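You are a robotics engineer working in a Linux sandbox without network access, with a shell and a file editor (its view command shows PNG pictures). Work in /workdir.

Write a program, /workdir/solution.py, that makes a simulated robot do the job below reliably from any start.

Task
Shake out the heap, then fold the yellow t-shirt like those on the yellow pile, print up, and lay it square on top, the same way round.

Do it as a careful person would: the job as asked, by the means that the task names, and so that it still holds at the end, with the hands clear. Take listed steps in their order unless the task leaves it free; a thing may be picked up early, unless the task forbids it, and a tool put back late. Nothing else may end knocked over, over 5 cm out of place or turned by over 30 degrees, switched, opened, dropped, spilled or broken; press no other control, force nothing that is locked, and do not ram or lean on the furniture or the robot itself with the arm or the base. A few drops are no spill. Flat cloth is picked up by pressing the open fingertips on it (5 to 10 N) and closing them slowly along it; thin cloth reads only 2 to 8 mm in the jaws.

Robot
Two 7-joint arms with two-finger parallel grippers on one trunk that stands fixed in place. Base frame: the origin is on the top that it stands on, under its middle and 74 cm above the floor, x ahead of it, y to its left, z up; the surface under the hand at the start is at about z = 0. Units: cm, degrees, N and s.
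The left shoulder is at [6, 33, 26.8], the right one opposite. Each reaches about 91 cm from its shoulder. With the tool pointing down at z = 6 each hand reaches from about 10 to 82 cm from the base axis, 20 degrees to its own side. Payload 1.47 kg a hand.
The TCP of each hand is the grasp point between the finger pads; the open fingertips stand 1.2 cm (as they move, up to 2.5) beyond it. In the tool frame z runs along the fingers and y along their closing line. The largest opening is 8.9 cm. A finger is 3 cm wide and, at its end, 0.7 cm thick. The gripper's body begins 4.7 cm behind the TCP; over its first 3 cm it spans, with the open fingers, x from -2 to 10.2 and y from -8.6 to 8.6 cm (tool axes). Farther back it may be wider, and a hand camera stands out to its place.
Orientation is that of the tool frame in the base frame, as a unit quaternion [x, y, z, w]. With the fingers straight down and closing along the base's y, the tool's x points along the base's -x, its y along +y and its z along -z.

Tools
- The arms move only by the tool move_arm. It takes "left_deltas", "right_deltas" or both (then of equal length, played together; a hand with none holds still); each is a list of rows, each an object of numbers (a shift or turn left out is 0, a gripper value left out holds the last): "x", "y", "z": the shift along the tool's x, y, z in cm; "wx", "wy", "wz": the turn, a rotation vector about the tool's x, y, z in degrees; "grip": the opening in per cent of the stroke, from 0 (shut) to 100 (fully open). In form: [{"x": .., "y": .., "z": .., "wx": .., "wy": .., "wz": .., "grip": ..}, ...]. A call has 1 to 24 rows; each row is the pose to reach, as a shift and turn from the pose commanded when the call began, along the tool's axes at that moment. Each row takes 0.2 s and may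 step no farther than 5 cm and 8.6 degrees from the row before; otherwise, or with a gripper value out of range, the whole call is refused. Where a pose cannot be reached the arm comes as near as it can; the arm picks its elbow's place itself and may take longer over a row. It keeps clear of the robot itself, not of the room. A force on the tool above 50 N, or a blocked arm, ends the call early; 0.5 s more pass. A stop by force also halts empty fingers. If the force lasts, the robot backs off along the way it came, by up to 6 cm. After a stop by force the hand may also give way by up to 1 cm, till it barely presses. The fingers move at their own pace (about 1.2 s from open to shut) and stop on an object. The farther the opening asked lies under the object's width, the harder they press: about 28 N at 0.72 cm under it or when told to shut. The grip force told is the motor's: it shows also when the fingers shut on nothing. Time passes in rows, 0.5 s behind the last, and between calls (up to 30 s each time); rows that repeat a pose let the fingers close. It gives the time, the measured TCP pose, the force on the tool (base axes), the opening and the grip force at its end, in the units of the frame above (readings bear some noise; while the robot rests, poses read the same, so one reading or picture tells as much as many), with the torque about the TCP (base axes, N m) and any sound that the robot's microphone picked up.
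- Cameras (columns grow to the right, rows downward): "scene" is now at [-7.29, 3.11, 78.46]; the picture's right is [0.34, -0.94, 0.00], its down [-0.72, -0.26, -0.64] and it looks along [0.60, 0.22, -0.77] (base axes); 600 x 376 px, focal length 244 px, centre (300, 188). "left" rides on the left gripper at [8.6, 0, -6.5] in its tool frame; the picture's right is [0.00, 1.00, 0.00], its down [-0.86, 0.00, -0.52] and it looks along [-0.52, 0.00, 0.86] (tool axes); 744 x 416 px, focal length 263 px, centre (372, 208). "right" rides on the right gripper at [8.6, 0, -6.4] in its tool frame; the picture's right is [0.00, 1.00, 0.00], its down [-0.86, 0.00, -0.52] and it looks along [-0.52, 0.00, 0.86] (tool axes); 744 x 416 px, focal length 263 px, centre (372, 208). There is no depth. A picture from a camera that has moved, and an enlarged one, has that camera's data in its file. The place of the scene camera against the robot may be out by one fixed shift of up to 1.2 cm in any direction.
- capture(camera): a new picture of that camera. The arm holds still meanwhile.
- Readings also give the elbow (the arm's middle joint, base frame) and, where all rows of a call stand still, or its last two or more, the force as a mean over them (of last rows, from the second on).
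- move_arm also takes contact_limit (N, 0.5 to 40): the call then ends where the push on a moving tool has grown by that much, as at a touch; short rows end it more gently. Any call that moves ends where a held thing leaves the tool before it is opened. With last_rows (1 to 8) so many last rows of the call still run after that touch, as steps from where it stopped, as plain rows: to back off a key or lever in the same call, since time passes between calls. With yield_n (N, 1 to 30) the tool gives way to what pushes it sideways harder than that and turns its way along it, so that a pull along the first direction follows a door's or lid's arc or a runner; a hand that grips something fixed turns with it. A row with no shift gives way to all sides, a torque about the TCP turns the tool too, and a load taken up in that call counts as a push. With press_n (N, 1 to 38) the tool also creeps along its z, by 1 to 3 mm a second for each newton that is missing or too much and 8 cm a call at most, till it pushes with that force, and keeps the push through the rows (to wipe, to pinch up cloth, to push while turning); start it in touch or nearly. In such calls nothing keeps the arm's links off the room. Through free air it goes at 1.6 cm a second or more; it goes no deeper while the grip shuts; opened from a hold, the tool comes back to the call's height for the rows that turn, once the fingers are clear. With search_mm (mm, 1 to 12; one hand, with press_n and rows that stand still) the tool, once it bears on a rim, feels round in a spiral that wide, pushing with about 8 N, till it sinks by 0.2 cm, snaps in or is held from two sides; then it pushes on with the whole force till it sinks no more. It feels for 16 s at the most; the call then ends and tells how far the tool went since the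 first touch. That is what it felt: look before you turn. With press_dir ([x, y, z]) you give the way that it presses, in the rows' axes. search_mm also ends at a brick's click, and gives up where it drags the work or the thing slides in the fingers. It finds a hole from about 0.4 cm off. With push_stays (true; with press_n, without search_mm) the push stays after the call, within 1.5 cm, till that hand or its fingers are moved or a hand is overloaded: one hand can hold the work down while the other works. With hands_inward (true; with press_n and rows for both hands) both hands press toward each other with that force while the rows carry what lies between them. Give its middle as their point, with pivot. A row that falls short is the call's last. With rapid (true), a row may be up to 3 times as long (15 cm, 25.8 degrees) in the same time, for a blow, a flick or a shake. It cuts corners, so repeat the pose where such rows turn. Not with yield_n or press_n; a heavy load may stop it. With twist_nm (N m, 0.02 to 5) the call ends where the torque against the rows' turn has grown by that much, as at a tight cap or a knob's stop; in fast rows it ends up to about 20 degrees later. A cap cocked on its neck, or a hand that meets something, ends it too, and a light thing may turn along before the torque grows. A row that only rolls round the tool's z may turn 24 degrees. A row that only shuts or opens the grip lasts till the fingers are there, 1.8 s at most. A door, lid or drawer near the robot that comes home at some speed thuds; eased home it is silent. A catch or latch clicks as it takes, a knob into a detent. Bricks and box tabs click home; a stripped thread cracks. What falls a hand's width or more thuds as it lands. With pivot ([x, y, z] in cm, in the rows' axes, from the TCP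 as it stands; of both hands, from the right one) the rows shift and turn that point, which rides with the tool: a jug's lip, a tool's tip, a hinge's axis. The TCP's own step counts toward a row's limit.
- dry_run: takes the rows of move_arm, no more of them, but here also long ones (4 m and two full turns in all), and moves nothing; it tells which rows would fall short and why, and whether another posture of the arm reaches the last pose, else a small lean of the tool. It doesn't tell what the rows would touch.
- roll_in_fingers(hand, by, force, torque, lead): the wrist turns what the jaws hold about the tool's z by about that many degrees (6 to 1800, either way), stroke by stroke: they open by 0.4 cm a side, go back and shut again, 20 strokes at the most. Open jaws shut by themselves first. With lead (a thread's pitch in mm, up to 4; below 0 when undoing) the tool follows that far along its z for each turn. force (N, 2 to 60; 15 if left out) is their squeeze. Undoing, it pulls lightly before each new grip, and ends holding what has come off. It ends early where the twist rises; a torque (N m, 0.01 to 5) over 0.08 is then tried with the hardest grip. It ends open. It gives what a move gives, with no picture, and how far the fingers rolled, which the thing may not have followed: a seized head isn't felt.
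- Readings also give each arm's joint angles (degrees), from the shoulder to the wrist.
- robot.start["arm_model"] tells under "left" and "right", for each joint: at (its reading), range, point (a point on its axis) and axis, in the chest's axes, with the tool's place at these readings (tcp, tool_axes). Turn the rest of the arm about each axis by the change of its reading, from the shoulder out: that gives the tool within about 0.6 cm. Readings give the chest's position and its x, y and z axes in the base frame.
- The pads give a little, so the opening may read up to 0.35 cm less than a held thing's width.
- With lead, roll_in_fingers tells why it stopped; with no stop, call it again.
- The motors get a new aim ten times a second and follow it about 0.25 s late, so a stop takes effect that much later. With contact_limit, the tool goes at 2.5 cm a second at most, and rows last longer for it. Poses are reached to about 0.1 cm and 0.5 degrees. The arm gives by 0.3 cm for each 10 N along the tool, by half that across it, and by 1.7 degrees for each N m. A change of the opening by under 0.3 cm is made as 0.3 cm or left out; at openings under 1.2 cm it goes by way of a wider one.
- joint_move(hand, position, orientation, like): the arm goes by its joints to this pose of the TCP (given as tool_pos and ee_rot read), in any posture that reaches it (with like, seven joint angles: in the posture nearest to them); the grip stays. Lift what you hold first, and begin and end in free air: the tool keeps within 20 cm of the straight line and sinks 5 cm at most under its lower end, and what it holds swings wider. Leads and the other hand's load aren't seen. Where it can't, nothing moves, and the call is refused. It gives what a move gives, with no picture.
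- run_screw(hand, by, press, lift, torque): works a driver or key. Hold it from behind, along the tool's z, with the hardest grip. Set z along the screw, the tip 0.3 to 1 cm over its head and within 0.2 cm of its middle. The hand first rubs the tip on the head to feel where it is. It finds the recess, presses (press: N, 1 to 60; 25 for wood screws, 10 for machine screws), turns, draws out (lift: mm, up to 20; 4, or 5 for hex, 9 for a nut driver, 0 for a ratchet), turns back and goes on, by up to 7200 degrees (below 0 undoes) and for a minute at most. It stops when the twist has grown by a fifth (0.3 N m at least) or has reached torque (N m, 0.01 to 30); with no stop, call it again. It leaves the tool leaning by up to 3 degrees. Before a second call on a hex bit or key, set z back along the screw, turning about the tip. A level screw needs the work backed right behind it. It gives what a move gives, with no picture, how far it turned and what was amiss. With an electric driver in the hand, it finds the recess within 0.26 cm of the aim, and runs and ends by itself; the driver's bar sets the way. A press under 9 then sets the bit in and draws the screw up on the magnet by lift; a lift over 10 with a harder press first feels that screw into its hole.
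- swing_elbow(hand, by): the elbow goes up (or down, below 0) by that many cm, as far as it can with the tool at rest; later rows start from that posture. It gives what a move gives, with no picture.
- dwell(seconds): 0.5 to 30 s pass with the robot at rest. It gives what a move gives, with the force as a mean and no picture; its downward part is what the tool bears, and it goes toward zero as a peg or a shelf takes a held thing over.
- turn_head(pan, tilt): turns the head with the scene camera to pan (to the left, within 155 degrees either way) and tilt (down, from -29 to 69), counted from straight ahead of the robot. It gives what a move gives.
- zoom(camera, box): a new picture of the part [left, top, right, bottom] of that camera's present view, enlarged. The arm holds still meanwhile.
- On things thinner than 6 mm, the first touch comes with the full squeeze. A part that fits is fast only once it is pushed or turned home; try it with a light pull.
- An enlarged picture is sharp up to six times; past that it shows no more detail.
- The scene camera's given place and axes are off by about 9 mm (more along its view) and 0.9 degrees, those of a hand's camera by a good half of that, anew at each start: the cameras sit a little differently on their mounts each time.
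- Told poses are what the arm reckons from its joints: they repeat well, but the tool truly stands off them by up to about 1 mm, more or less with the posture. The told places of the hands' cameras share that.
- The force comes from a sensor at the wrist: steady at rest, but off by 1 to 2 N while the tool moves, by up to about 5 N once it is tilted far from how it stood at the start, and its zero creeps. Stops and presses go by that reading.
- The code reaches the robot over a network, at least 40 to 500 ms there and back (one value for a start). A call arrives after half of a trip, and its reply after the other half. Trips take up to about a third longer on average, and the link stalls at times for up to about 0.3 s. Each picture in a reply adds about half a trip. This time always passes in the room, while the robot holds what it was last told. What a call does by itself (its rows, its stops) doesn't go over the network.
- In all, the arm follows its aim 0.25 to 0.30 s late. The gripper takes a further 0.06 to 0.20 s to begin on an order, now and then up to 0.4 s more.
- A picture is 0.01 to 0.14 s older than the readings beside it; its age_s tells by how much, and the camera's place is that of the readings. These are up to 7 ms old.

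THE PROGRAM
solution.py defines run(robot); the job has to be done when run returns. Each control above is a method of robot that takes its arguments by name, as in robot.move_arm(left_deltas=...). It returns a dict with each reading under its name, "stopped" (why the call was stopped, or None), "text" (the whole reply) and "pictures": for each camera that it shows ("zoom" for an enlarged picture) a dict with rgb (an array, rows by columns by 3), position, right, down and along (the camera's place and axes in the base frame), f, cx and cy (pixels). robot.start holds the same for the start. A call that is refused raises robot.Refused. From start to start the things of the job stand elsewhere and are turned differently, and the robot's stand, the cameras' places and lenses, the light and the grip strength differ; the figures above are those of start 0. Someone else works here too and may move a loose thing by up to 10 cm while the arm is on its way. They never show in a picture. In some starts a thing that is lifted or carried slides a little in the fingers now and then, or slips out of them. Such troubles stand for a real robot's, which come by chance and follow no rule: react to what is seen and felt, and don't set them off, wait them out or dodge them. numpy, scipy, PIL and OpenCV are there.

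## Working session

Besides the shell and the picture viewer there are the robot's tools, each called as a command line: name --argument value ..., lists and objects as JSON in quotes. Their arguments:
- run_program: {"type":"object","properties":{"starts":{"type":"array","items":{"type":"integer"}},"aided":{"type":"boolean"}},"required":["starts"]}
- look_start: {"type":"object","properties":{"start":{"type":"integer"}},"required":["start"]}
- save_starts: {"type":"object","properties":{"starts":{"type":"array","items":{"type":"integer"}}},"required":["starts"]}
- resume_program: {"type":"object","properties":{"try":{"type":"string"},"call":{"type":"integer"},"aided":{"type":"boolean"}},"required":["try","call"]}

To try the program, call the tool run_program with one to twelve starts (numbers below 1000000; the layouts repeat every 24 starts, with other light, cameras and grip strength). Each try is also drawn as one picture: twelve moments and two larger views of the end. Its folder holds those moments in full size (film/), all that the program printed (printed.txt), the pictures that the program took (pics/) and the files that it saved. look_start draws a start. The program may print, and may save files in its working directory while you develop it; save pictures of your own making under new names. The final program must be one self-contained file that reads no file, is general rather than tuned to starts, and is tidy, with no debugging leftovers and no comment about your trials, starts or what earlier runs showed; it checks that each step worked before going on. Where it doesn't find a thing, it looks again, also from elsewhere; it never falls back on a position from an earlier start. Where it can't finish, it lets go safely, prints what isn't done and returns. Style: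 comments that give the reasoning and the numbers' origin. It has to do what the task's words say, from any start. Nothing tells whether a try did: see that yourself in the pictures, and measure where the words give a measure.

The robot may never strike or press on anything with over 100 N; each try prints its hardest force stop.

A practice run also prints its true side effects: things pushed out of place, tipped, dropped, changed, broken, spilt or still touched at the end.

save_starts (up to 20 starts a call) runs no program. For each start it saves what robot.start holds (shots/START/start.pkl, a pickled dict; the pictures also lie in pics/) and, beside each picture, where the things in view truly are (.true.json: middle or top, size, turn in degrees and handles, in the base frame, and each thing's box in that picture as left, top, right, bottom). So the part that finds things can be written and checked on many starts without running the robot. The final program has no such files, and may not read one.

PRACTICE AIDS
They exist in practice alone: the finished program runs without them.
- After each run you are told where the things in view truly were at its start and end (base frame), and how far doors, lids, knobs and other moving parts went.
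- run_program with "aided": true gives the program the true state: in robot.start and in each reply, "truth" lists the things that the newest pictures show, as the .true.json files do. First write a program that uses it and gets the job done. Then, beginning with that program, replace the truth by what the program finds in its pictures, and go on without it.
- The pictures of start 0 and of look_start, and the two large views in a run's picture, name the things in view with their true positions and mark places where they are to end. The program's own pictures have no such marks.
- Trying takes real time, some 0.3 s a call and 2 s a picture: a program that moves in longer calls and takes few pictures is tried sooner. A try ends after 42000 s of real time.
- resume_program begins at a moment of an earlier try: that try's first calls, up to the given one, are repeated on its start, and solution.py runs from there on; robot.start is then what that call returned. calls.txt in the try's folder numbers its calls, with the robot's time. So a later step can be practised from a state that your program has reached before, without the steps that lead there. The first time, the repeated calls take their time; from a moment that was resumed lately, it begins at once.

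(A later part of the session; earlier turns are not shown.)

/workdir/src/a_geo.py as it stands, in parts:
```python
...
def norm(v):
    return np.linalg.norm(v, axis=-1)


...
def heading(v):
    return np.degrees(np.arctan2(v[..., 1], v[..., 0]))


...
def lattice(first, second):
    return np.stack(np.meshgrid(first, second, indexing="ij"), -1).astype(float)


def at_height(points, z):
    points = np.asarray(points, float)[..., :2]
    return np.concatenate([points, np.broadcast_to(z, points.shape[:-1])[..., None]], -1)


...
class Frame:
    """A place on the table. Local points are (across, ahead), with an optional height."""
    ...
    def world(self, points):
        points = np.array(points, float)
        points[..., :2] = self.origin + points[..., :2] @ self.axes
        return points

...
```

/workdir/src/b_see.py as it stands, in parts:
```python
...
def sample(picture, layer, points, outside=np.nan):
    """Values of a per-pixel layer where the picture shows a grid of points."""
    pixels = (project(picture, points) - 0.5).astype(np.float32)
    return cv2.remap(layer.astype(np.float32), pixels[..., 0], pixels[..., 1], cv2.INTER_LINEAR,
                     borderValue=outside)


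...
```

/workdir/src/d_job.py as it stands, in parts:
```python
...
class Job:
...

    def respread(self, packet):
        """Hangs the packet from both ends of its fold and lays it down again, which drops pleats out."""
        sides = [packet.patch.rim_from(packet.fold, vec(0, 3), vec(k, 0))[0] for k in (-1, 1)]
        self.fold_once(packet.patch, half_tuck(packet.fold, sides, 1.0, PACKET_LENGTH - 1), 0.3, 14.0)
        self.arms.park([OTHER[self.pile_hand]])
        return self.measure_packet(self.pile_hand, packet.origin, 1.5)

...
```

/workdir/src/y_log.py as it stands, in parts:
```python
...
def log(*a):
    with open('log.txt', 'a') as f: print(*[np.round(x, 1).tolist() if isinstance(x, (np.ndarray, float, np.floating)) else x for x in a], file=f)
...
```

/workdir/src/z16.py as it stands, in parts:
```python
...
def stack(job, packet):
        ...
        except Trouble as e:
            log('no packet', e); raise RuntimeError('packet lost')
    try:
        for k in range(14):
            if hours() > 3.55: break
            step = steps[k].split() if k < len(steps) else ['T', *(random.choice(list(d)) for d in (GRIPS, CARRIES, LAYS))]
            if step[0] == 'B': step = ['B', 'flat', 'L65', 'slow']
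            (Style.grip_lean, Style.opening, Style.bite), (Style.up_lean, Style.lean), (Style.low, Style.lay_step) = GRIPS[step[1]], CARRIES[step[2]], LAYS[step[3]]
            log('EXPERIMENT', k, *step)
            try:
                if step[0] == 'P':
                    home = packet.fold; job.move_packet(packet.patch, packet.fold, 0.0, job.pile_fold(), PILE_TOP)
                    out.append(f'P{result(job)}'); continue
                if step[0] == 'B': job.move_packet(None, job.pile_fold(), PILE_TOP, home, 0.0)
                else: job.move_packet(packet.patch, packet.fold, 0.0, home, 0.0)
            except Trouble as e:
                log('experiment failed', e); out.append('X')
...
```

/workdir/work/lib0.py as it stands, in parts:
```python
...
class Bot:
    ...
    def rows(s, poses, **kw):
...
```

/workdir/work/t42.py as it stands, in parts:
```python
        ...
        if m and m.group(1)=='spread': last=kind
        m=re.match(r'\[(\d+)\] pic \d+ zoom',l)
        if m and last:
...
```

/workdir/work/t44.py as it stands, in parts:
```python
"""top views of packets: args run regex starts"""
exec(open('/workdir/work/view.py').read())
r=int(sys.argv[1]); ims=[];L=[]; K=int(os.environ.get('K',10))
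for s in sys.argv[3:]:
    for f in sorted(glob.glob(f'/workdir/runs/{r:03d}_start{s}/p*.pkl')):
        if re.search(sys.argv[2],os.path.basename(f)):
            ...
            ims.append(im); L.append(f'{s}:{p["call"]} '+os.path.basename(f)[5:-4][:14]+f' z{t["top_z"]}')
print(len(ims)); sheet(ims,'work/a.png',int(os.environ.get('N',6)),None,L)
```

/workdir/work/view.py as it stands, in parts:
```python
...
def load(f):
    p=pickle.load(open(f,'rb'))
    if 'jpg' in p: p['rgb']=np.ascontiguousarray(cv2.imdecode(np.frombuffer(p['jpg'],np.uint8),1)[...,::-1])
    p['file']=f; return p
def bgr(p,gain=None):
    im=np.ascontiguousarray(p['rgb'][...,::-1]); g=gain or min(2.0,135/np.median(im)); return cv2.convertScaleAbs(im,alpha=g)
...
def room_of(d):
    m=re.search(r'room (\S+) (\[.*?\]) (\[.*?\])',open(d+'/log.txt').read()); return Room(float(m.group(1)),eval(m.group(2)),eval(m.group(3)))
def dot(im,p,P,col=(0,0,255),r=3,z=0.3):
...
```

run_program --starts '[0,1,3,4,5,8,12,13,15,17,20,22]' --aided true

```text
start 0: the program ran to its end; ended at 394 s after 221 calls; force stops 0; side effects: none; picture: runs/016_start0/film.png
truly, at the start (base frame, cm): yellow t-shirt middle [51.2, 29.5, 2.2], its own corners (two of the hem, then the upper outer ends) [[47.6, 25.3, 0.3], [51.3, 30.2, 0.2], [56.8, 25.3, 0.1], [42.4, 38.1, 0.2]], the middle of its top edge [53.9, 34.7, 0.2], 22% lying open
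truly, at the end (base frame, cm): yellow t-shirt middle [57.5, 14.1, 3.4], its own corners (two of the hem, then the upper outer ends) [[58.9, 14.0, 0.2], [55.9, 7.7, 0.1], [63.9, 8.7, 0.1], [56.9, 14.9, 1.1]], the middle of its top edge [55.5, 14.7, 0.4], 17% lying open
P4.8 B4.6 RX T4.6 RX T5.6 R5.3 X
failed: RuntimeError('packet lost')
heap sleeves side side across

start 1: the program ran to its end; ended at 440 s after 238 calls; force stops 0; side effects: none; picture: runs/016_start1/film.png
truly, at the start (base frame, cm): yellow t-shirt middle [43.6, -3.6, 2.2], its own corners (two of the hem, then the upper outer ends) [[38.2, -2.4, 0.3], [44.3, -3.4, 0.2], [42.5, -10.5, 0.1], [47.1, 8.2, 0.2]], the middle of its top edge [49.4, -3.6, 0.2], 22% lying open
truly, at the end (base frame, cm): yellow t-shirt middle [49.2, 9.1, 1.8], its own corners (two of the hem, then the upper outer ends) [[47.1, 25.1, 0.7], [56.2, 13.9, 0.2], [59.0, 5.0, 0.1], [49.4, 24.6, 1.9]], the middle of its top edge [57.0, 9.7, 1.8], 30% lying open
truly, parts that move: window sash turns from 0 (shut) to 80 (open) degrees: 0 at the start, 0 to 0 on the way, 0 at the end
P4.3 B5.8 RX T5.3 RX T5.5 RX
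failed: RuntimeError('packet lost')
heap hem side side across

start 3: the program ran to its end; ended at 547 s after 257 calls; force stops 0; side effects: none; picture: runs/016_start3/film.png
truly, at the start (base frame, cm): yellow t-shirt middle [43.6, 5.2, 2.2], its own corners (two of the hem, then the upper outer ends) [[38.4, 7.0, 0.3], [44.3, 5.3, 0.2], [41.6, -1.6, 0.1], [48.5, 16.5, 0.2]], the middle of its top edge [49.3, 4.5, 0.2], 22% lying open
truly, at the end (base frame, cm): yellow t-shirt middle [-26.1, -44.4, 5.8], its own corners (two of the hem, then the upper outer ends) [[-12.6, -43.5, 4.0], [-20.2, -49.5, 5.2], [-26.1, -48.7, 6.4], [-17.5, -42.9, 4.2]], the middle of its top edge [-20.4, -53.6, 4.3], 28% lying open; folded yellow t-shirt middle [-26.8, -44.1, 3.1], turned -116.0 degrees; folded yellow t-shirt middle [-26.2, -44.8, 1.0], turned -117.0 degrees
truly, parts that move: window sash turns from 0 (shut) to 80 (open) degrees: 0 at the start, 0 to 0 on the way, 0 at the end
T5.1 R4.2 T4.8 R4.1 T4.1 X P4.1 P4.3
heap sleeves hem side side across

start 4: the program ran to its end; ended at 496 s after 286 calls; force stops 0; side effects: none; picture: runs/016_start4/film.png
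truly, at the start (base frame, cm): yellow t-shirt middle [48.1, -4.7, 2.2], its own corners (two of the hem, then the upper outer ends) [[42.7, -3.6, 0.3], [48.8, -4.4, 0.2], [47.2, -11.6, 0.1], [51.2, 7.2, 0.2]], the middle of its top edge [53.9, -4.5, 0.2], 22% lying open
truly, at the end (base frame, cm): yellow t-shirt middle [37.0, -4.3, 2.3], its own corners (two of the hem, then the upper outer ends) [[42.9, -9.5, 0.1], [31.6, -12.7, 0.2], [33.2, -8.5, 0.1], [43.1, -5.7, 0.1]], the middle of its top edge [29.5, -12.8, 3.2], 23% lying open
truly, parts that move: window sash turns from 0 (shut) to 80 (open) degrees: 0 at the start, 0 to 0 on the way, 0 at the end
P5.6 B5.5 R6.3 T6.8 RX
failed: RuntimeError('packet lost')
heap sleeves hem sleeves hem side side across

start 5: the program ran to its end; ended at 556 s after 319 calls; force stops 0; side effects: none; picture: runs/016_start5/film.png
truly, at the start (base frame, cm): yellow t-shirt middle [45.8, 15.9, 2.2], its own corners (two of the hem, then the upper outer ends) [[40.5, 14.0, 0.3], [46.2, 16.4, 0.2], [48.5, 9.4, 0.1], [42.5, 27.7, 0.2]], the middle of its top edge [50.7, 18.9, 0.2], 22% lying open
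truly, at the end (base frame, cm): yellow t-shirt middle [29.0, 5.8, 2.1], its own corners (two of the hem, then the upper outer ends) [[22.7, 2.2, 0.6], [22.7, 3.5, 0.2], [20.9, 3.1, 0.8], [20.9, 1.2, 0.5]], the middle of its top edge [19.4, 6.0, 4.7], 23% lying open
P5.4 B5.5 R5.0 T5.6 R4.8 T5.6 R5.0 T6.1
heap diagonal sleeves hem side side across

start 8: the program ran to its end; ended at 528 s after 306 calls; force stops 0; side effects: none; picture: runs/016_start8/film.png
truly, at the start (base frame, cm): yellow t-shirt middle [47.4, 11.3, 2.2], its own corners (two of the hem, then the upper outer ends) [[43.4, 15.1, 0.3], [48.1, 11.1, 0.2], [42.9, 5.9, 0.1], [56.5, 19.6, 0.2]], the middle of its top edge [52.4, 8.3, 0.2], 22% lying open
truly, at the end (base frame, cm): yellow t-shirt middle [50.5, 11.3, 2.5], its own corners (two of the hem, then the upper outer ends) [[54.5, 9.5, 0.2], [55.6, 6.1, 0.1], [65.2, 11.2, 0.5], [49.2, 14.8, 2.9]], the middle of its top edge [48.2, 20.5, 0.2], 27% lying open
truly, parts that move: window sash turns from 0 (shut) to 80 (open) degrees: 0 at the start, 0 to 0 on the way, 0 at the end
T7.5 R6.3
failed: RuntimeError('packet lost')
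heap sleeves hem side side across

start 12: the program ran to its end; ended at 450 s after 261 calls; force stops 0; side effects: none; picture: runs/016_start12/film.png
truly, at the start (base frame, cm): yellow t-shirt middle [44.3, 8.7, 2.2], its own corners (two of the hem, then the upper outer ends) [[39.7, 11.8, 0.3], [45.0, 8.6, 0.2], [40.7, 2.7, 0.1], [52.0, 18.3, 0.2]], the middle of its top edge [49.7, 6.5, 0.2], 22% lying open
truly, at the end (base frame, cm): yellow t-shirt middle [47.1, 11.9, 2.0], its own corners (two of the hem, then the upper outer ends) [[59.4, 13.7, 0.2], [48.2, 8.9, 0.2], [40.1, 14.5, 0.8], [62.3, 16.1, 0.8]], the middle of its top edge [45.4, -2.1, 0.2], 34% lying open
truly, parts that move: window sash turns from 0 (shut) to 80 (open) degrees: 0 at the start, 0 to 0 on the way, 0 at the end
P5.0 B4.8 R4.5 T4.9 R4.4 T7.9 RX
failed: RuntimeError('packet lost')
heap sleeves hem side side across

start 13: the program ran to its end; ended at 446 s after 225 calls; force stops 1, the hardest at 264 N; side effects: tee is still touched; picture: runs/016_start13/film.png
truly, at the start (base frame, cm): yellow t-shirt middle [37.4, 29.2, 2.2], its own corners (two of the hem, then the upper outer ends) [[33.6, 25.2, 0.3], [37.6, 29.9, 0.2], [42.8, 24.7, 0.1], [29.1, 38.3, 0.2]], the middle of its top edge [40.4, 34.2, 0.2], 22% lying open
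truly, at the end (base frame, cm): yellow t-shirt middle [53.2, 1.1, 45.5], its own corners (two of the hem, then the upper outer ends) [[53.3, 1.2, 32.5], [51.5, -0.1, 31.6], [59.1, -3.1, 34.6], [50.8, 3.3, 37.5]], the middle of its top edge [52.3, 8.9, 41.4], 12% lying open
truly, parts that move: window sash turns from 0 (shut) to 80 (open) degrees: 0 at the start, 0 to 0 on the way, 0 at the end
T4.1 T4.1 X T4.1 P4.6 X
failed: RuntimeError('a move was stopped: stopped (right hand): the force on the tool passed its limit at 26
heap sleeves hem side side across

start 15: the program ran to its end; ended at 546 s after 282 calls; force stops 0; side effects: none; picture: runs/016_start15/film.png
truly, at the start (base frame, cm): yellow t-shirt middle [43.1, -6.6, 2.2], its own corners (two of the hem, then the upper outer ends) [[37.6, -5.3, 0.3], [43.8, -6.4, 0.2], [41.9, -13.5, 0.1], [46.6, 5.2, 0.2]], the middle of its top edge [48.9, -6.6, 0.2], 22% lying open
truly, at the end (base frame, cm): yellow t-shirt middle [-28.9, -42.9, 5.6], its own corners (two of the hem, then the upper outer ends) [[-23.7, -48.7, 7.7], [-33.5, -53.9, 1.4], [-36.9, -54.5, 0.9], [-25.0, -46.3, 7.5]], the middle of its top edge [-24.0, -50.1, 8.2], 26% lying open; folded yellow t-shirt middle [-27.7, -41.2, 3.1], turned -166.0 degrees; folded yellow t-shirt middle [-27.8, -41.5, 1.0], turned -167.0 degrees
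truly, parts that move: window sash turns from 0 (shut) to 80 (open) degrees: 0 at the start, 0 to 0 on the way, 0 at the end
T4.4 T4.8 R4.6 T6.0 R5.4 P5.2
heap sleeves hem side side across

start 17: the program ran to its end; ended at 393 s after 223 calls; force stops 0; side effects: none; picture: runs/016_start17/film.png
truly, at the start (base frame, cm): yellow t-shirt middle [41.3, 20.7, 2.2], its own corners (two of the hem, then the upper outer ends) [[35.8, 20.2, 0.3], [41.9, 21.1, 0.2], [42.3, 13.7, 0.1], [41.1, 33.0, 0.2]], the middle of its top edge [46.8, 22.4, 0.2], 22% lying open
truly, at the end (base frame, cm): yellow t-shirt middle [42.8, -15.7, 2.0], its own corners (two of the hem, then the upper outer ends) [[51.6, -10.5, 0.6], [52.6, -22.1, 0.2], [32.4, -16.3, 1.8], [51.7, -28.6, 0.2]], the middle of its top edge [30.6, -15.0, 0.3], 35% lying open
P6.3 B5.7 R4.6 T7.7 RX
failed: RuntimeError('packet lost')
heap sleeves hem side side across

start 20: the program ran to its end; ended at 538 s after 284 calls; force stops 0; side effects: none; picture: runs/016_start20/film.png
truly, at the start (base frame, cm): yellow t-shirt middle [39.7, 24.8, 2.2], its own corners (two of the hem, then the upper outer ends) [[35.0, 21.8, 0.3], [40.0, 25.4, 0.2], [43.8, 19.1, 0.1], [33.8, 35.6, 0.1]], the middle of its top edge [43.8, 28.9, 0.2], 22% lying open
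truly, at the end (base frame, cm): yellow t-shirt middle [24.5, -56.5, 5.7], its own corners (two of the hem, then the upper outer ends) [[33.3, -53.2, 4.3], [34.1, -60.9, 5.1], [29.4, -58.7, 6.8], [30.5, -49.8, 4.3]], the middle of its top edge [32.7, -60.6, 6.5], 28% lying open; folded yellow t-shirt middle [24.4, -55.9, 3.1], turned -98.0 degrees; folded yellow t-shirt middle [25.0, -57.1, 1.0], turned -100.0 degrees; pink cloth middle [54.7, -51.2, 1.5], its own corners [[47.7, -47.3, 0.1], [44.2, -53.0, 1.0], [63.9, -53.7, 0.1], [61.3, -41.3, 0.1]], 30% lying open
trying again: a move was stopped: stopped in row 4 (left hand): the held thing left the tool; the commanded pose is now the measured one
X T4.6 R3.6 T3.9 T4.0 P5.5
heap sleeves hem side side across

start 22: the program ran to its end; ended at 318 s after 163 calls; force stops 0; side effects: none; picture: runs/016_start22/film.png
truly, at the start (base frame, cm): yellow t-shirt middle [47.5, 19.0, 2.2], its own corners (two of the hem, then the upper outer ends) [[42.1, 17.5, 0.3], [48.0, 19.5, 0.2], [49.7, 12.3, 0.1], [45.1, 31.0, 0.2]], the middle of its top edge [52.6, 21.6, 0.2], 22% lying open
truly, at the end (base frame, cm): yellow t-shirt middle [42.9, -4.0, 1.8], its own corners (two of the hem, then the upper outer ends) [[43.9, -9.9, 1.1], [41.5, -12.1, 1.2], [46.0, -8.7, 3.2], [51.3, -1.6, 0.1]], the middle of its top edge [46.4, -13.2, 0.3], 30% lying open

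failed: RuntimeError('packet lost')
heap diagonal sleeves hem side side across
```

```bash
cd /workdir; tail -22 runs/016_start13/log.txt | grep -v " pic " | cut -c1-210; cat > work/t47.py <<'E'
"""rows of top views per start, labelled with the experiment"""
exec(open('/workdir/work/view.py').read())
r=int(sys.argv[1]); K=int(os.environ.get('K',7)); rows=[]; NMAX=int(os.environ.get('N',8))
for s in sys.argv[2:]:
    d=f'/workdir/runs/{r:03d}_start{s}'; lab={}; cur='half'
    for l in open(d+'/log.txt'):
        if l.startswith('EXPERIMENT'): cur=' '.join(l.split()[2:])
        if l.startswith('>> respread'): cur='respread'
        m=re.match(r'\[(\d+)\] pic',l)
        if m: lab[int(m.group(1))]=cur
    ims={}
    for f in sorted(glob.glob(d+'/p*.pkl')):
        if re.search(r'(across-meas|after-meas|respread-meas|end)-look_right',f):
            p=load(f); t=p['truth'].get('yellow t-shirt'); piles=p['truth'].get('folded yellow t-shirt')
            if not t: continue
            t=t[0]; c=np.array(t['centre'][:2]); n=np.array(t['neck'][:2]); z=2.0
            if not ims: ang=heading(n-c)
            fr=Frame(c,ang)
            if piles and norm(np.array(piles[0]['centre'][:2])-c)<10: fr=Frame(piles[0]['centre'][:2],piles[0]['yaw']+90); z=6
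            g=at_height(fr.world(lattice(np.arange(17,-17,-1/K),np.arange(-16,16,1/K))[...,::-1]),z)
            im=np.dstack([sample(p,bgr(p)[...,k],g,0) for k in range(3)]); im=np.clip(im*215/max(np.percentile(im[...,2],97),1),0,255).astype(np.uint8)
            if z>3: cv2.rectangle(im,(int(K*(16-9.45)),int(K*(17-11.45))),(int(K*(16+9.45)),int(K*(17+11.45))),(255,0,0),1)
            cv2.putText(im,f'{s}:{lab.get(p["call"])}',(2,12),0,0.45,(0,0,255),1); cv2.putText(im,f'z{t["top_z"]} c{p["call"]}',(2,im.shape[0]-4),0,0.45,(0,0,255),1)
            if ims and p['call']-max(ims)<=3: ims.pop(max(ims))
            ims[p['call']]=im
    L=list(ims.values())[:NMAX]
    if L: rows.append(np.hstack(L+[np.zeros_like(L[0])]*(NMAX-len(L))))
cv2.imwrite('work/a.png',np.vstack(rows))
E
python3 work/t47.py 16 0 1 3 4 5 8; cp work/a.png work/b.png; python3 work/t47.py 16 12 13 15 17 20 22
```

```text
<run_path>.Trouble: a move was stopped: stopped (right hand): the force on the tool passed its limit at 264 N (the readings are from after the stop); the commanded pose is now the measured one

During handling of the above exception, another exception occurred:

Traceback (most recent call last):
  File "solution.py", line 1856, in run
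    job.work(); log('DONE', job.done)
    ~~~~~~~~^^
  File "solution.py", line 1672, in work
    if self.step():
       ~~~~~~~~~^^
  File "solution.py", line 1655, in step
    self.stack(self.fold_across(shirt))
    ~~~~~~~~~~^^^^^^^^^^^^^^^^^^^^^^^^^
  File "solution.py", line 1836, in stack
    if step[0] == 'B' or (high and norm(job.arms.pose(RIGHT)[:2] - T.up[-1, :2]) > 15): raise RuntimeError(str(e))
                                                                                        ^^^^^^^^^^^^^^^^^^^^^^^^^^
RuntimeError: a move was stopped: stopped (right hand): the force on the tool passed its limit at 264 N (the readings are from after the stop); the commanded pose is now the measured one

[222 t=445.1 r=12048] turn {'pan': 0, 'tilt': 58} 
NEEDS [-3.1, -0.4, 0.6, 0.7, 0.8, 1.1]
```

View /workdir/work/b.png

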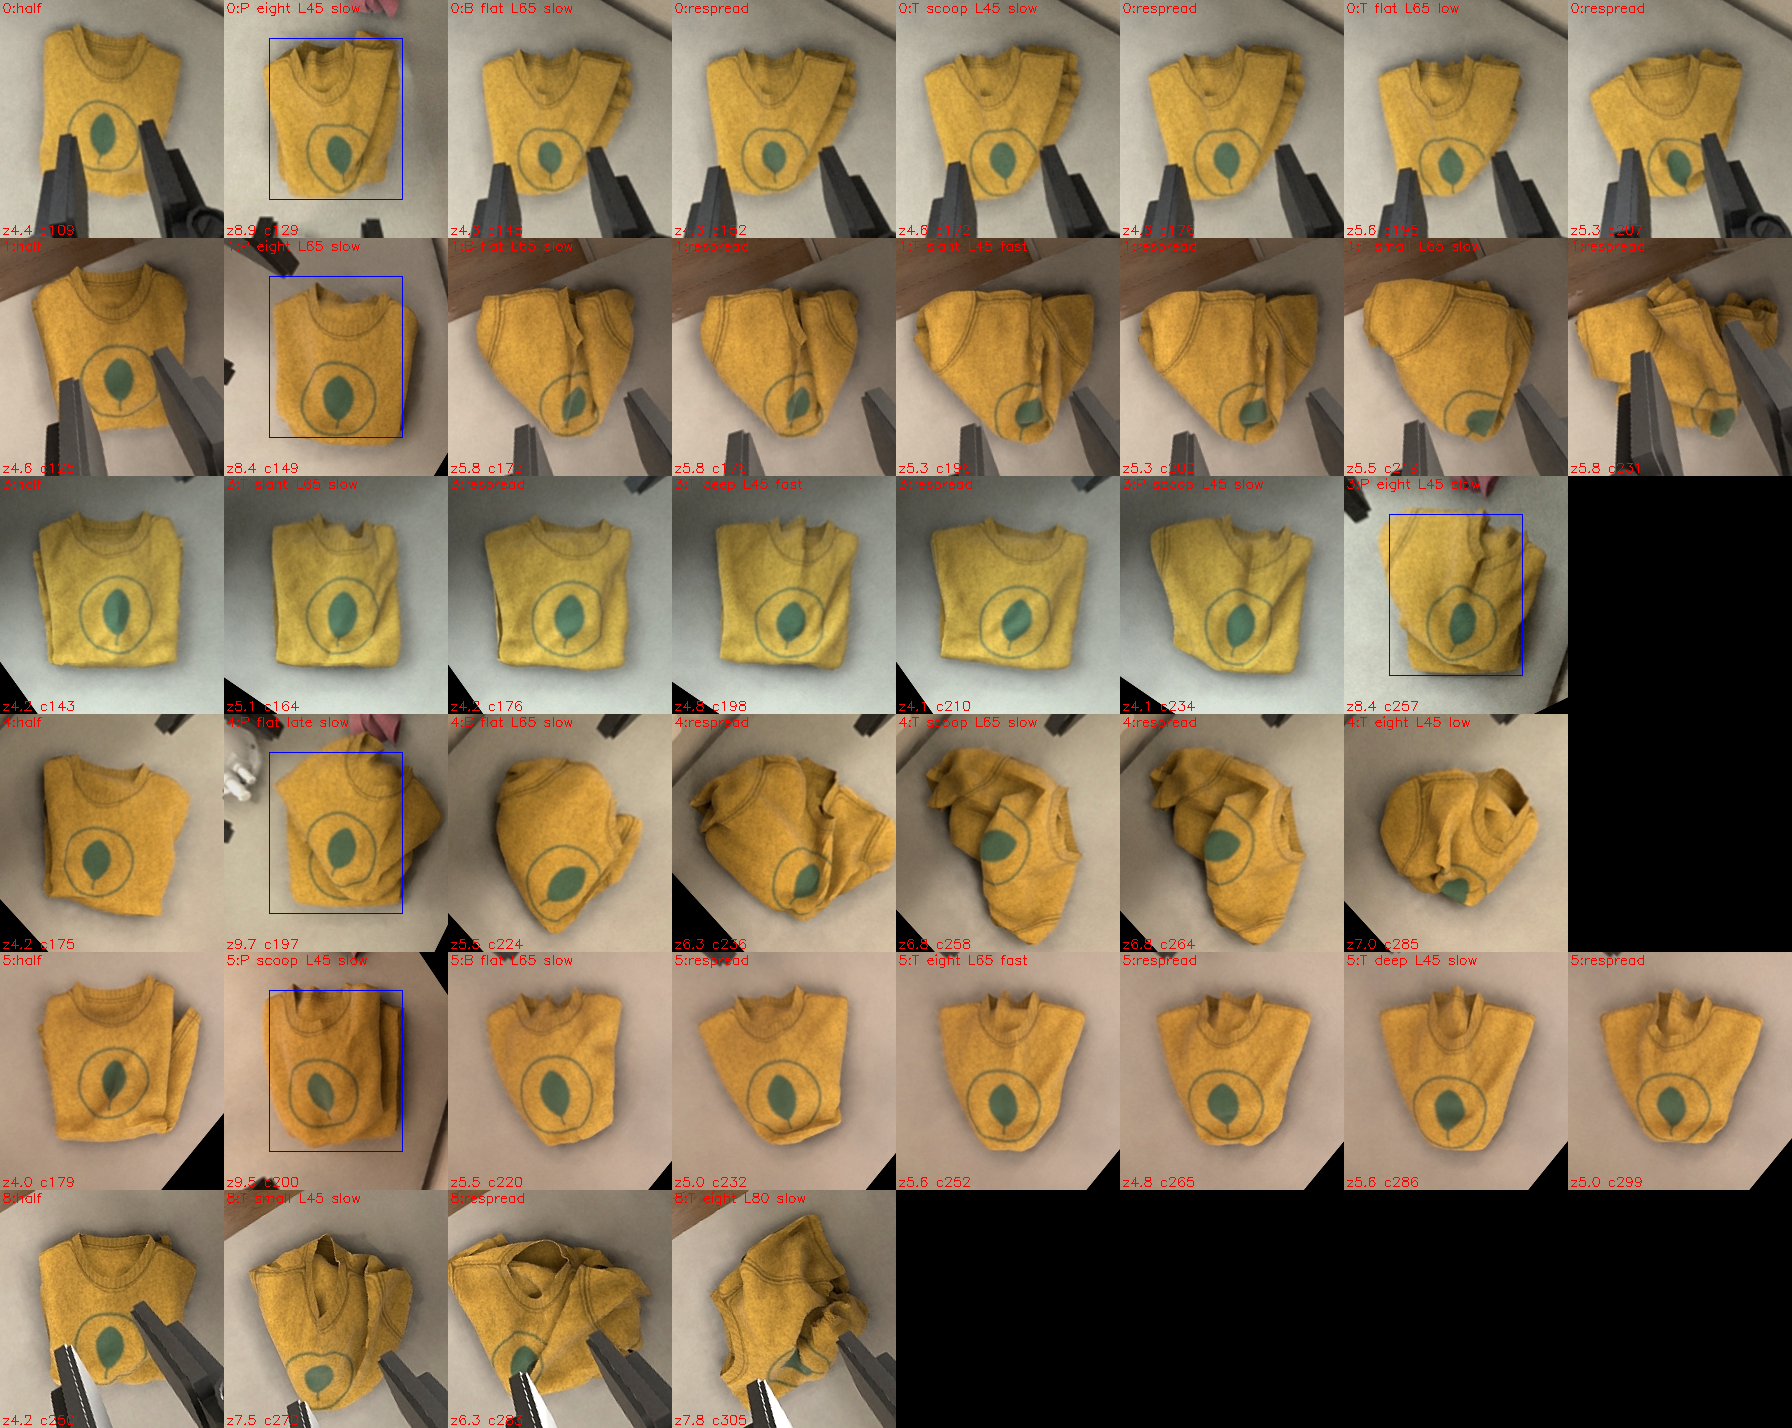

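View /workdir/work/a.png

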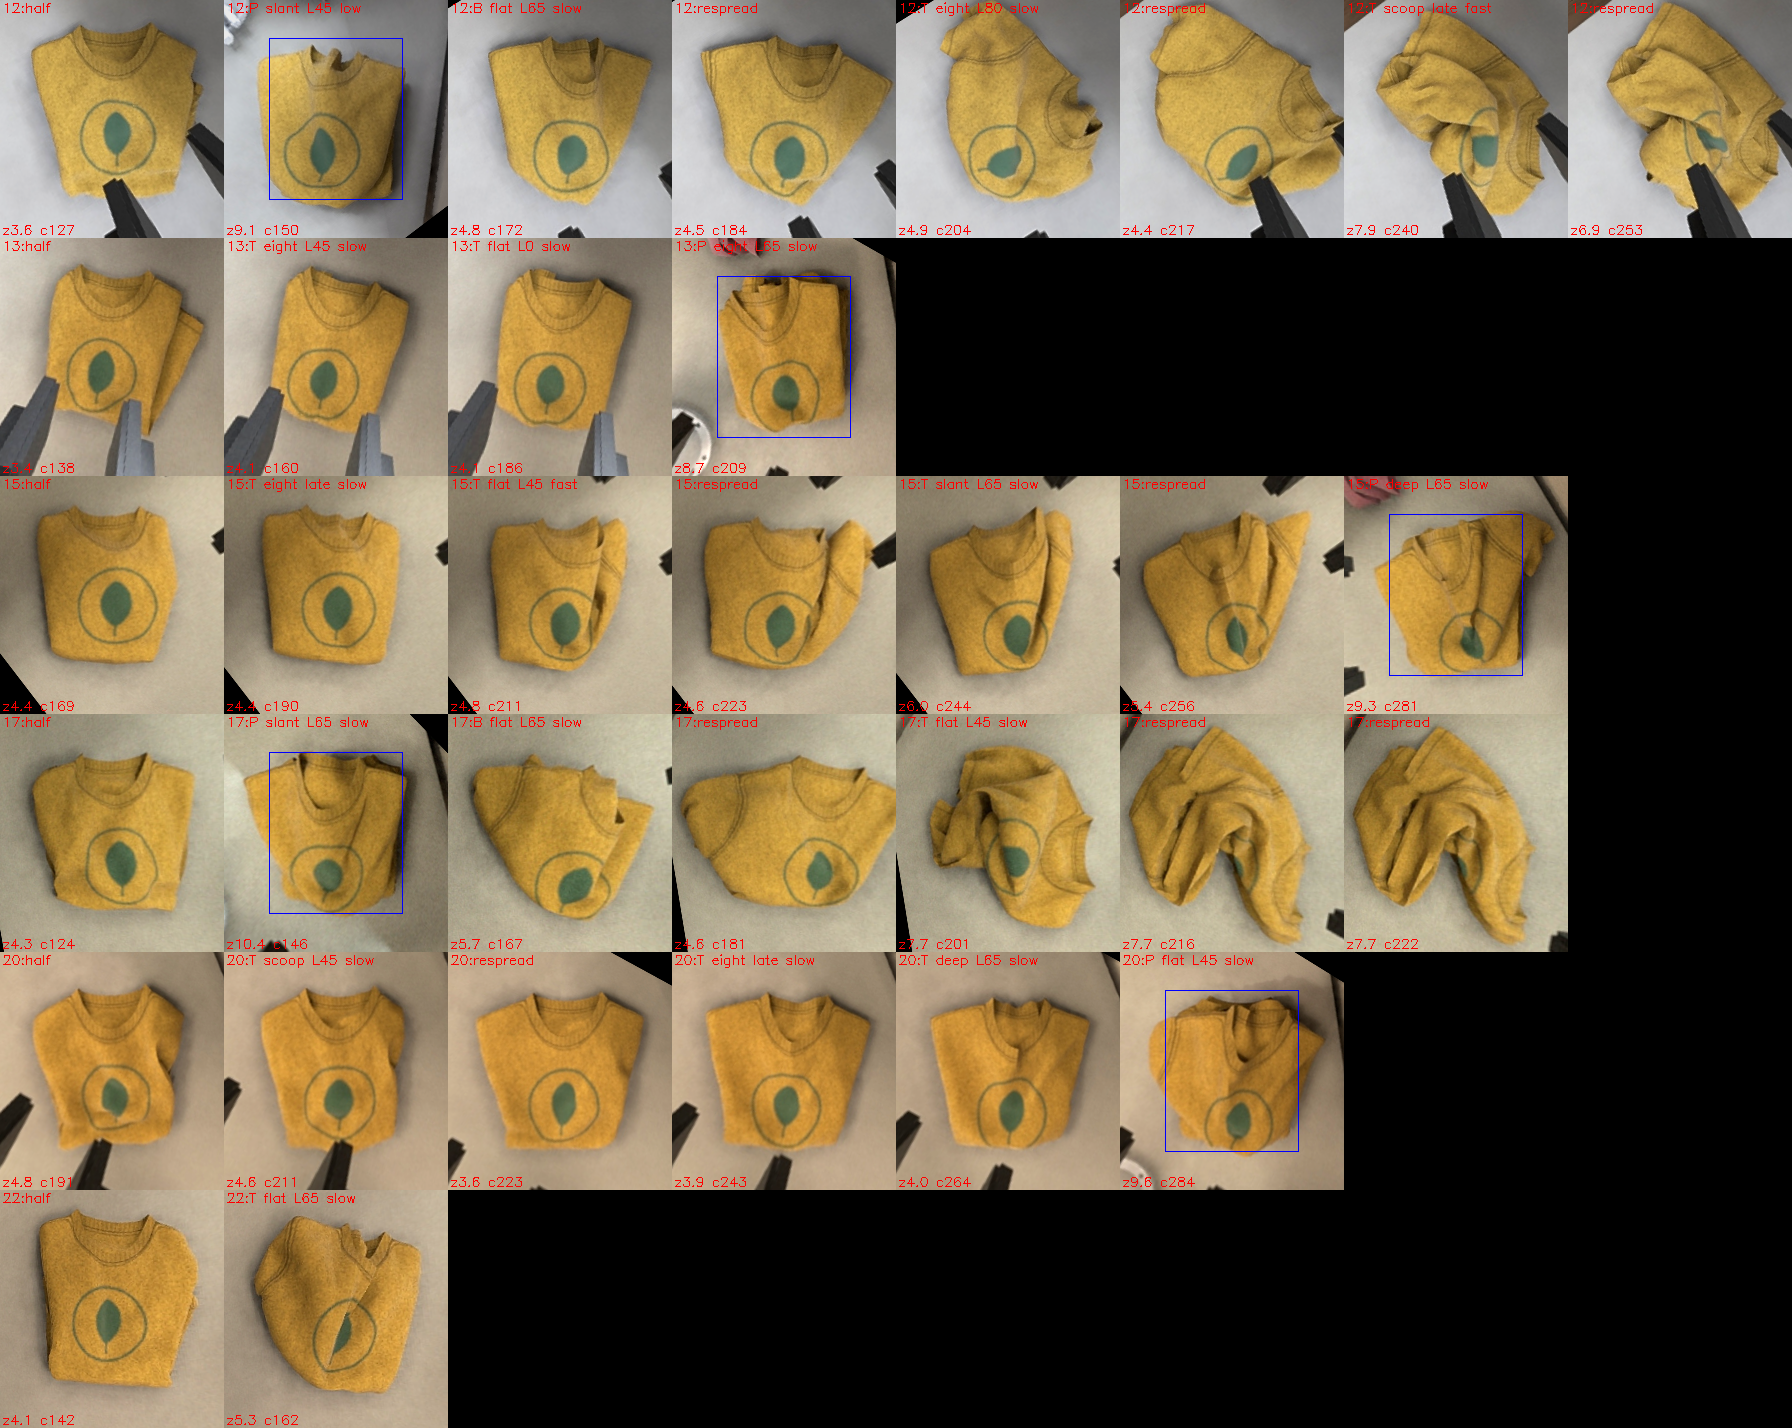

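```bash
cd /workdir; wc -l src/*.py; grep -B14 -A6 "experiment failed" runs/016_start13/log.txt | head -80
```

```text
   287 src/a_geo.py
    65 src/b_see.py
   337 src/b_see2.py
   362 src/c_arm.py
   629 src/d_job.py
    73 src/y_log.py
    93 src/z10.py
    64 src/z11.py
    79 src/z14.py
    72 src/z15.py
   108 src/z16.py
  2169 total
[180 t=364.4 r=9957] move  R 12 [32.4, 8.4, 3.2, -21.3, 8.8, 45.0] w 0.7 F [0.8, 0.7, 0.2] el 3 c 3.4 j [70, 19, -15, 137, 133, 28, -50] 
[181 t=367.2 r=10013] move  R 9 [30.2, 3.9, 12.8, -21.3, 8.8, 45.0] w 3.2 F [0.8, 0.7, -0.2] el 0 c 4.4 j [70, -6, -13, 149, 114, 16, -32] 
>> measure_packet
>> look_down
>> joint_plan
<< joint_plan 1.9 2 cpu 1.2
   need 1.9
[182 t=370.9 r=10026] move {'rapid': True} R 6 [39.3, 22.7, 32.0, 60.0, 5.1, 8.1] w 3.2 F [0.4, 0.5, -0.6] el 1 c 3.6 j [69, 29, -15, 66, 7, 76, -4] 
[183] pic 56 right TRUE [[37.6, 28.6, 1.0], [41.0, 24.3, 2.0], [42.8, 15.1, 2.1], [42.2, 17.6, 2.3]] [39.4, 26.7, 2.6] 0.25 4.1
<< measure_packet [36.0, 17.2] 63.3 17.7 22.2 0.9 print [-0.2, -5.0] widths [11.2, 16.0, 16.8, 17.1, 17.4, 17.7] top 4.1 cpu 1.3
EXPERIMENT 2 T flat L0 slow
>> move_packet
   need -3.1
<< TROUBLE move_packet there is no room for the arms there
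experiment failed there is no room for the arms there
[184 t=374.0 r=10035] move  R 7 [39.2, 22.8, 32.2, 59.7, 5.2, 8.5] w 4.0 F [0.4, 0.1, -0.2] el 1 c 3.7 j [69, 29, -15, 67, 7, 76, -4] 
>> measure_packet
>> look_down
>> joint_plan
<< joint_plan 1.9 2 cpu 1.2
   need 1.9
--
[212 t=424.3 r=11386] move {'press_n': 7, 'press_dir': [0.17397478501661562, 0.0011760458657887884, 0.9847494052268035]} R 3 [9.2, -54.5, 7.5, -99.4, 1.8, 9.9] w 4.5 F [0.4, -0.1, 2.6] el 4 c 3.0 j [-101, -29, 20, 169, 16, 49, 4] 
[213 t=425.8 r=11451] move {'press_n': 7, 'press_dir': [0.17397478501661562, 0.0011760458657887884, 0.9847494052268035]} R 3 [9.2, -54.5, 7.3, -99.3, 1.9, 9.9] w 4.5 F [0.5, 0.4, 4.4] el 4 c 3.0 j [-101, -28, 20, 169, 16, 49, 3] 
[214 t=428.0 r=11558] move {'press_n': 7, 'press_dir': [0.17397478501661562, 0.0011760458657887884, 0.9847494052268035]} R 6 [11.3, -54.9, 7.4, -99.4, 1.3, 9.7] w 0.3 F [-2.8, 0.4, 6.2] el 4 c 3.4 j [-98, -27, 22, 168, 18, 48, 7] 
[215] pic 67 right TRUE [[31.4, -53.4, 6.0], [30.4, -58.1, 5.4], [20.8, -62.1, 6.5], [22.8, -60.4, 6.5]] [28.9, -54.3, 8.2] 0.23 9.0
[216 t=432.7 r=11739] move  R 15 [22.6, -56.6, 28.6, -93.0, 65.8, 2.0] w 0.2 F [0.0, 1.2, -0.1] el 3 c 5.2 j [-93, -42, -9, 161, 58, 85, -25] 
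[217] pic 68 right TRUE [[26.6, -51.0, 4.8], [27.9, -60.4, 4.9], [26.8, -60.4, 12.4], [28.0, -58.1, 10.5]] [31.4, -52.1, 10.3] 0.1 28.0
[218] pic 69 scene TRUE [[26.6, -51.0, 4.8], [27.8, -60.4, 4.9], [26.7, -60.4, 12.4], [27.9, -58.1, 10.5]] [31.6, -52.2, 10.3] 0.1 28.0
[219] pic 70 zoom TRUE [[26.6, -51.0, 4.8], [27.9, -60.4, 4.9], [26.8, -60.4, 12.4], [28.0, -58.2, 10.5]] [31.8, -52.3, 10.3] 0.1 28.0
>> joint_plan
<< joint_plan 2.7 2 cpu 1.4
REFUSED joint_move Trouble('joint_move was refused: it found no way there; nothing moved')
[220 t=440.1 r=11926] move  R 15 [33.7, -19.5, 62.0, -54.7, 52.2, 44.1] w 0.2 F [0.5, 0.9, -0.2] el 28 c 3.4 j [-63, -67, 9, 124, 83, 105, 34] 
[221 t=443.0 r=12002] join {'like': [61, 14, 0, 107, 116, 14, -28]} R 0 [52.4, -1.2, 59.4, -24.5, 22.3, 62.2] w 0.2 F [-1.2, 1.5, -2.1] el 0 c -2.6 j [18, -10, 2, 96, 58, 56, 28] STOPPED stopped (right hand): the force on the tool passed its limit at 264 N (the readings are from after the stop); the commanded pose is now the measured one
<< TROUBLE move_packet a move was stopped: stopped (right hand): the force on the tool passed its limit at 264 N (the readings are from after the stop); the commanded pose is now the measured one
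experiment failed a move was stopped: stopped (right hand): the force on the tool passed its limit at 264 N (the readings are from after the stop); the commanded pose is now the measured one
Traceback (most recent call last):
  File "solution.py", line 1831, in stack
    if step[0] == 'B': job.move_packet(None, job.pile_fold(), PILE_TOP, home, 0.0)
                       ~~~~~~~~~~~~~~~^^^^^^^^^^^^^^^^^^^^^^^^^^^^^^^^^^^^^^^^^^^^
  File "solution.py", line 1723, in g
    try: r = f(self, *a, **k)
```

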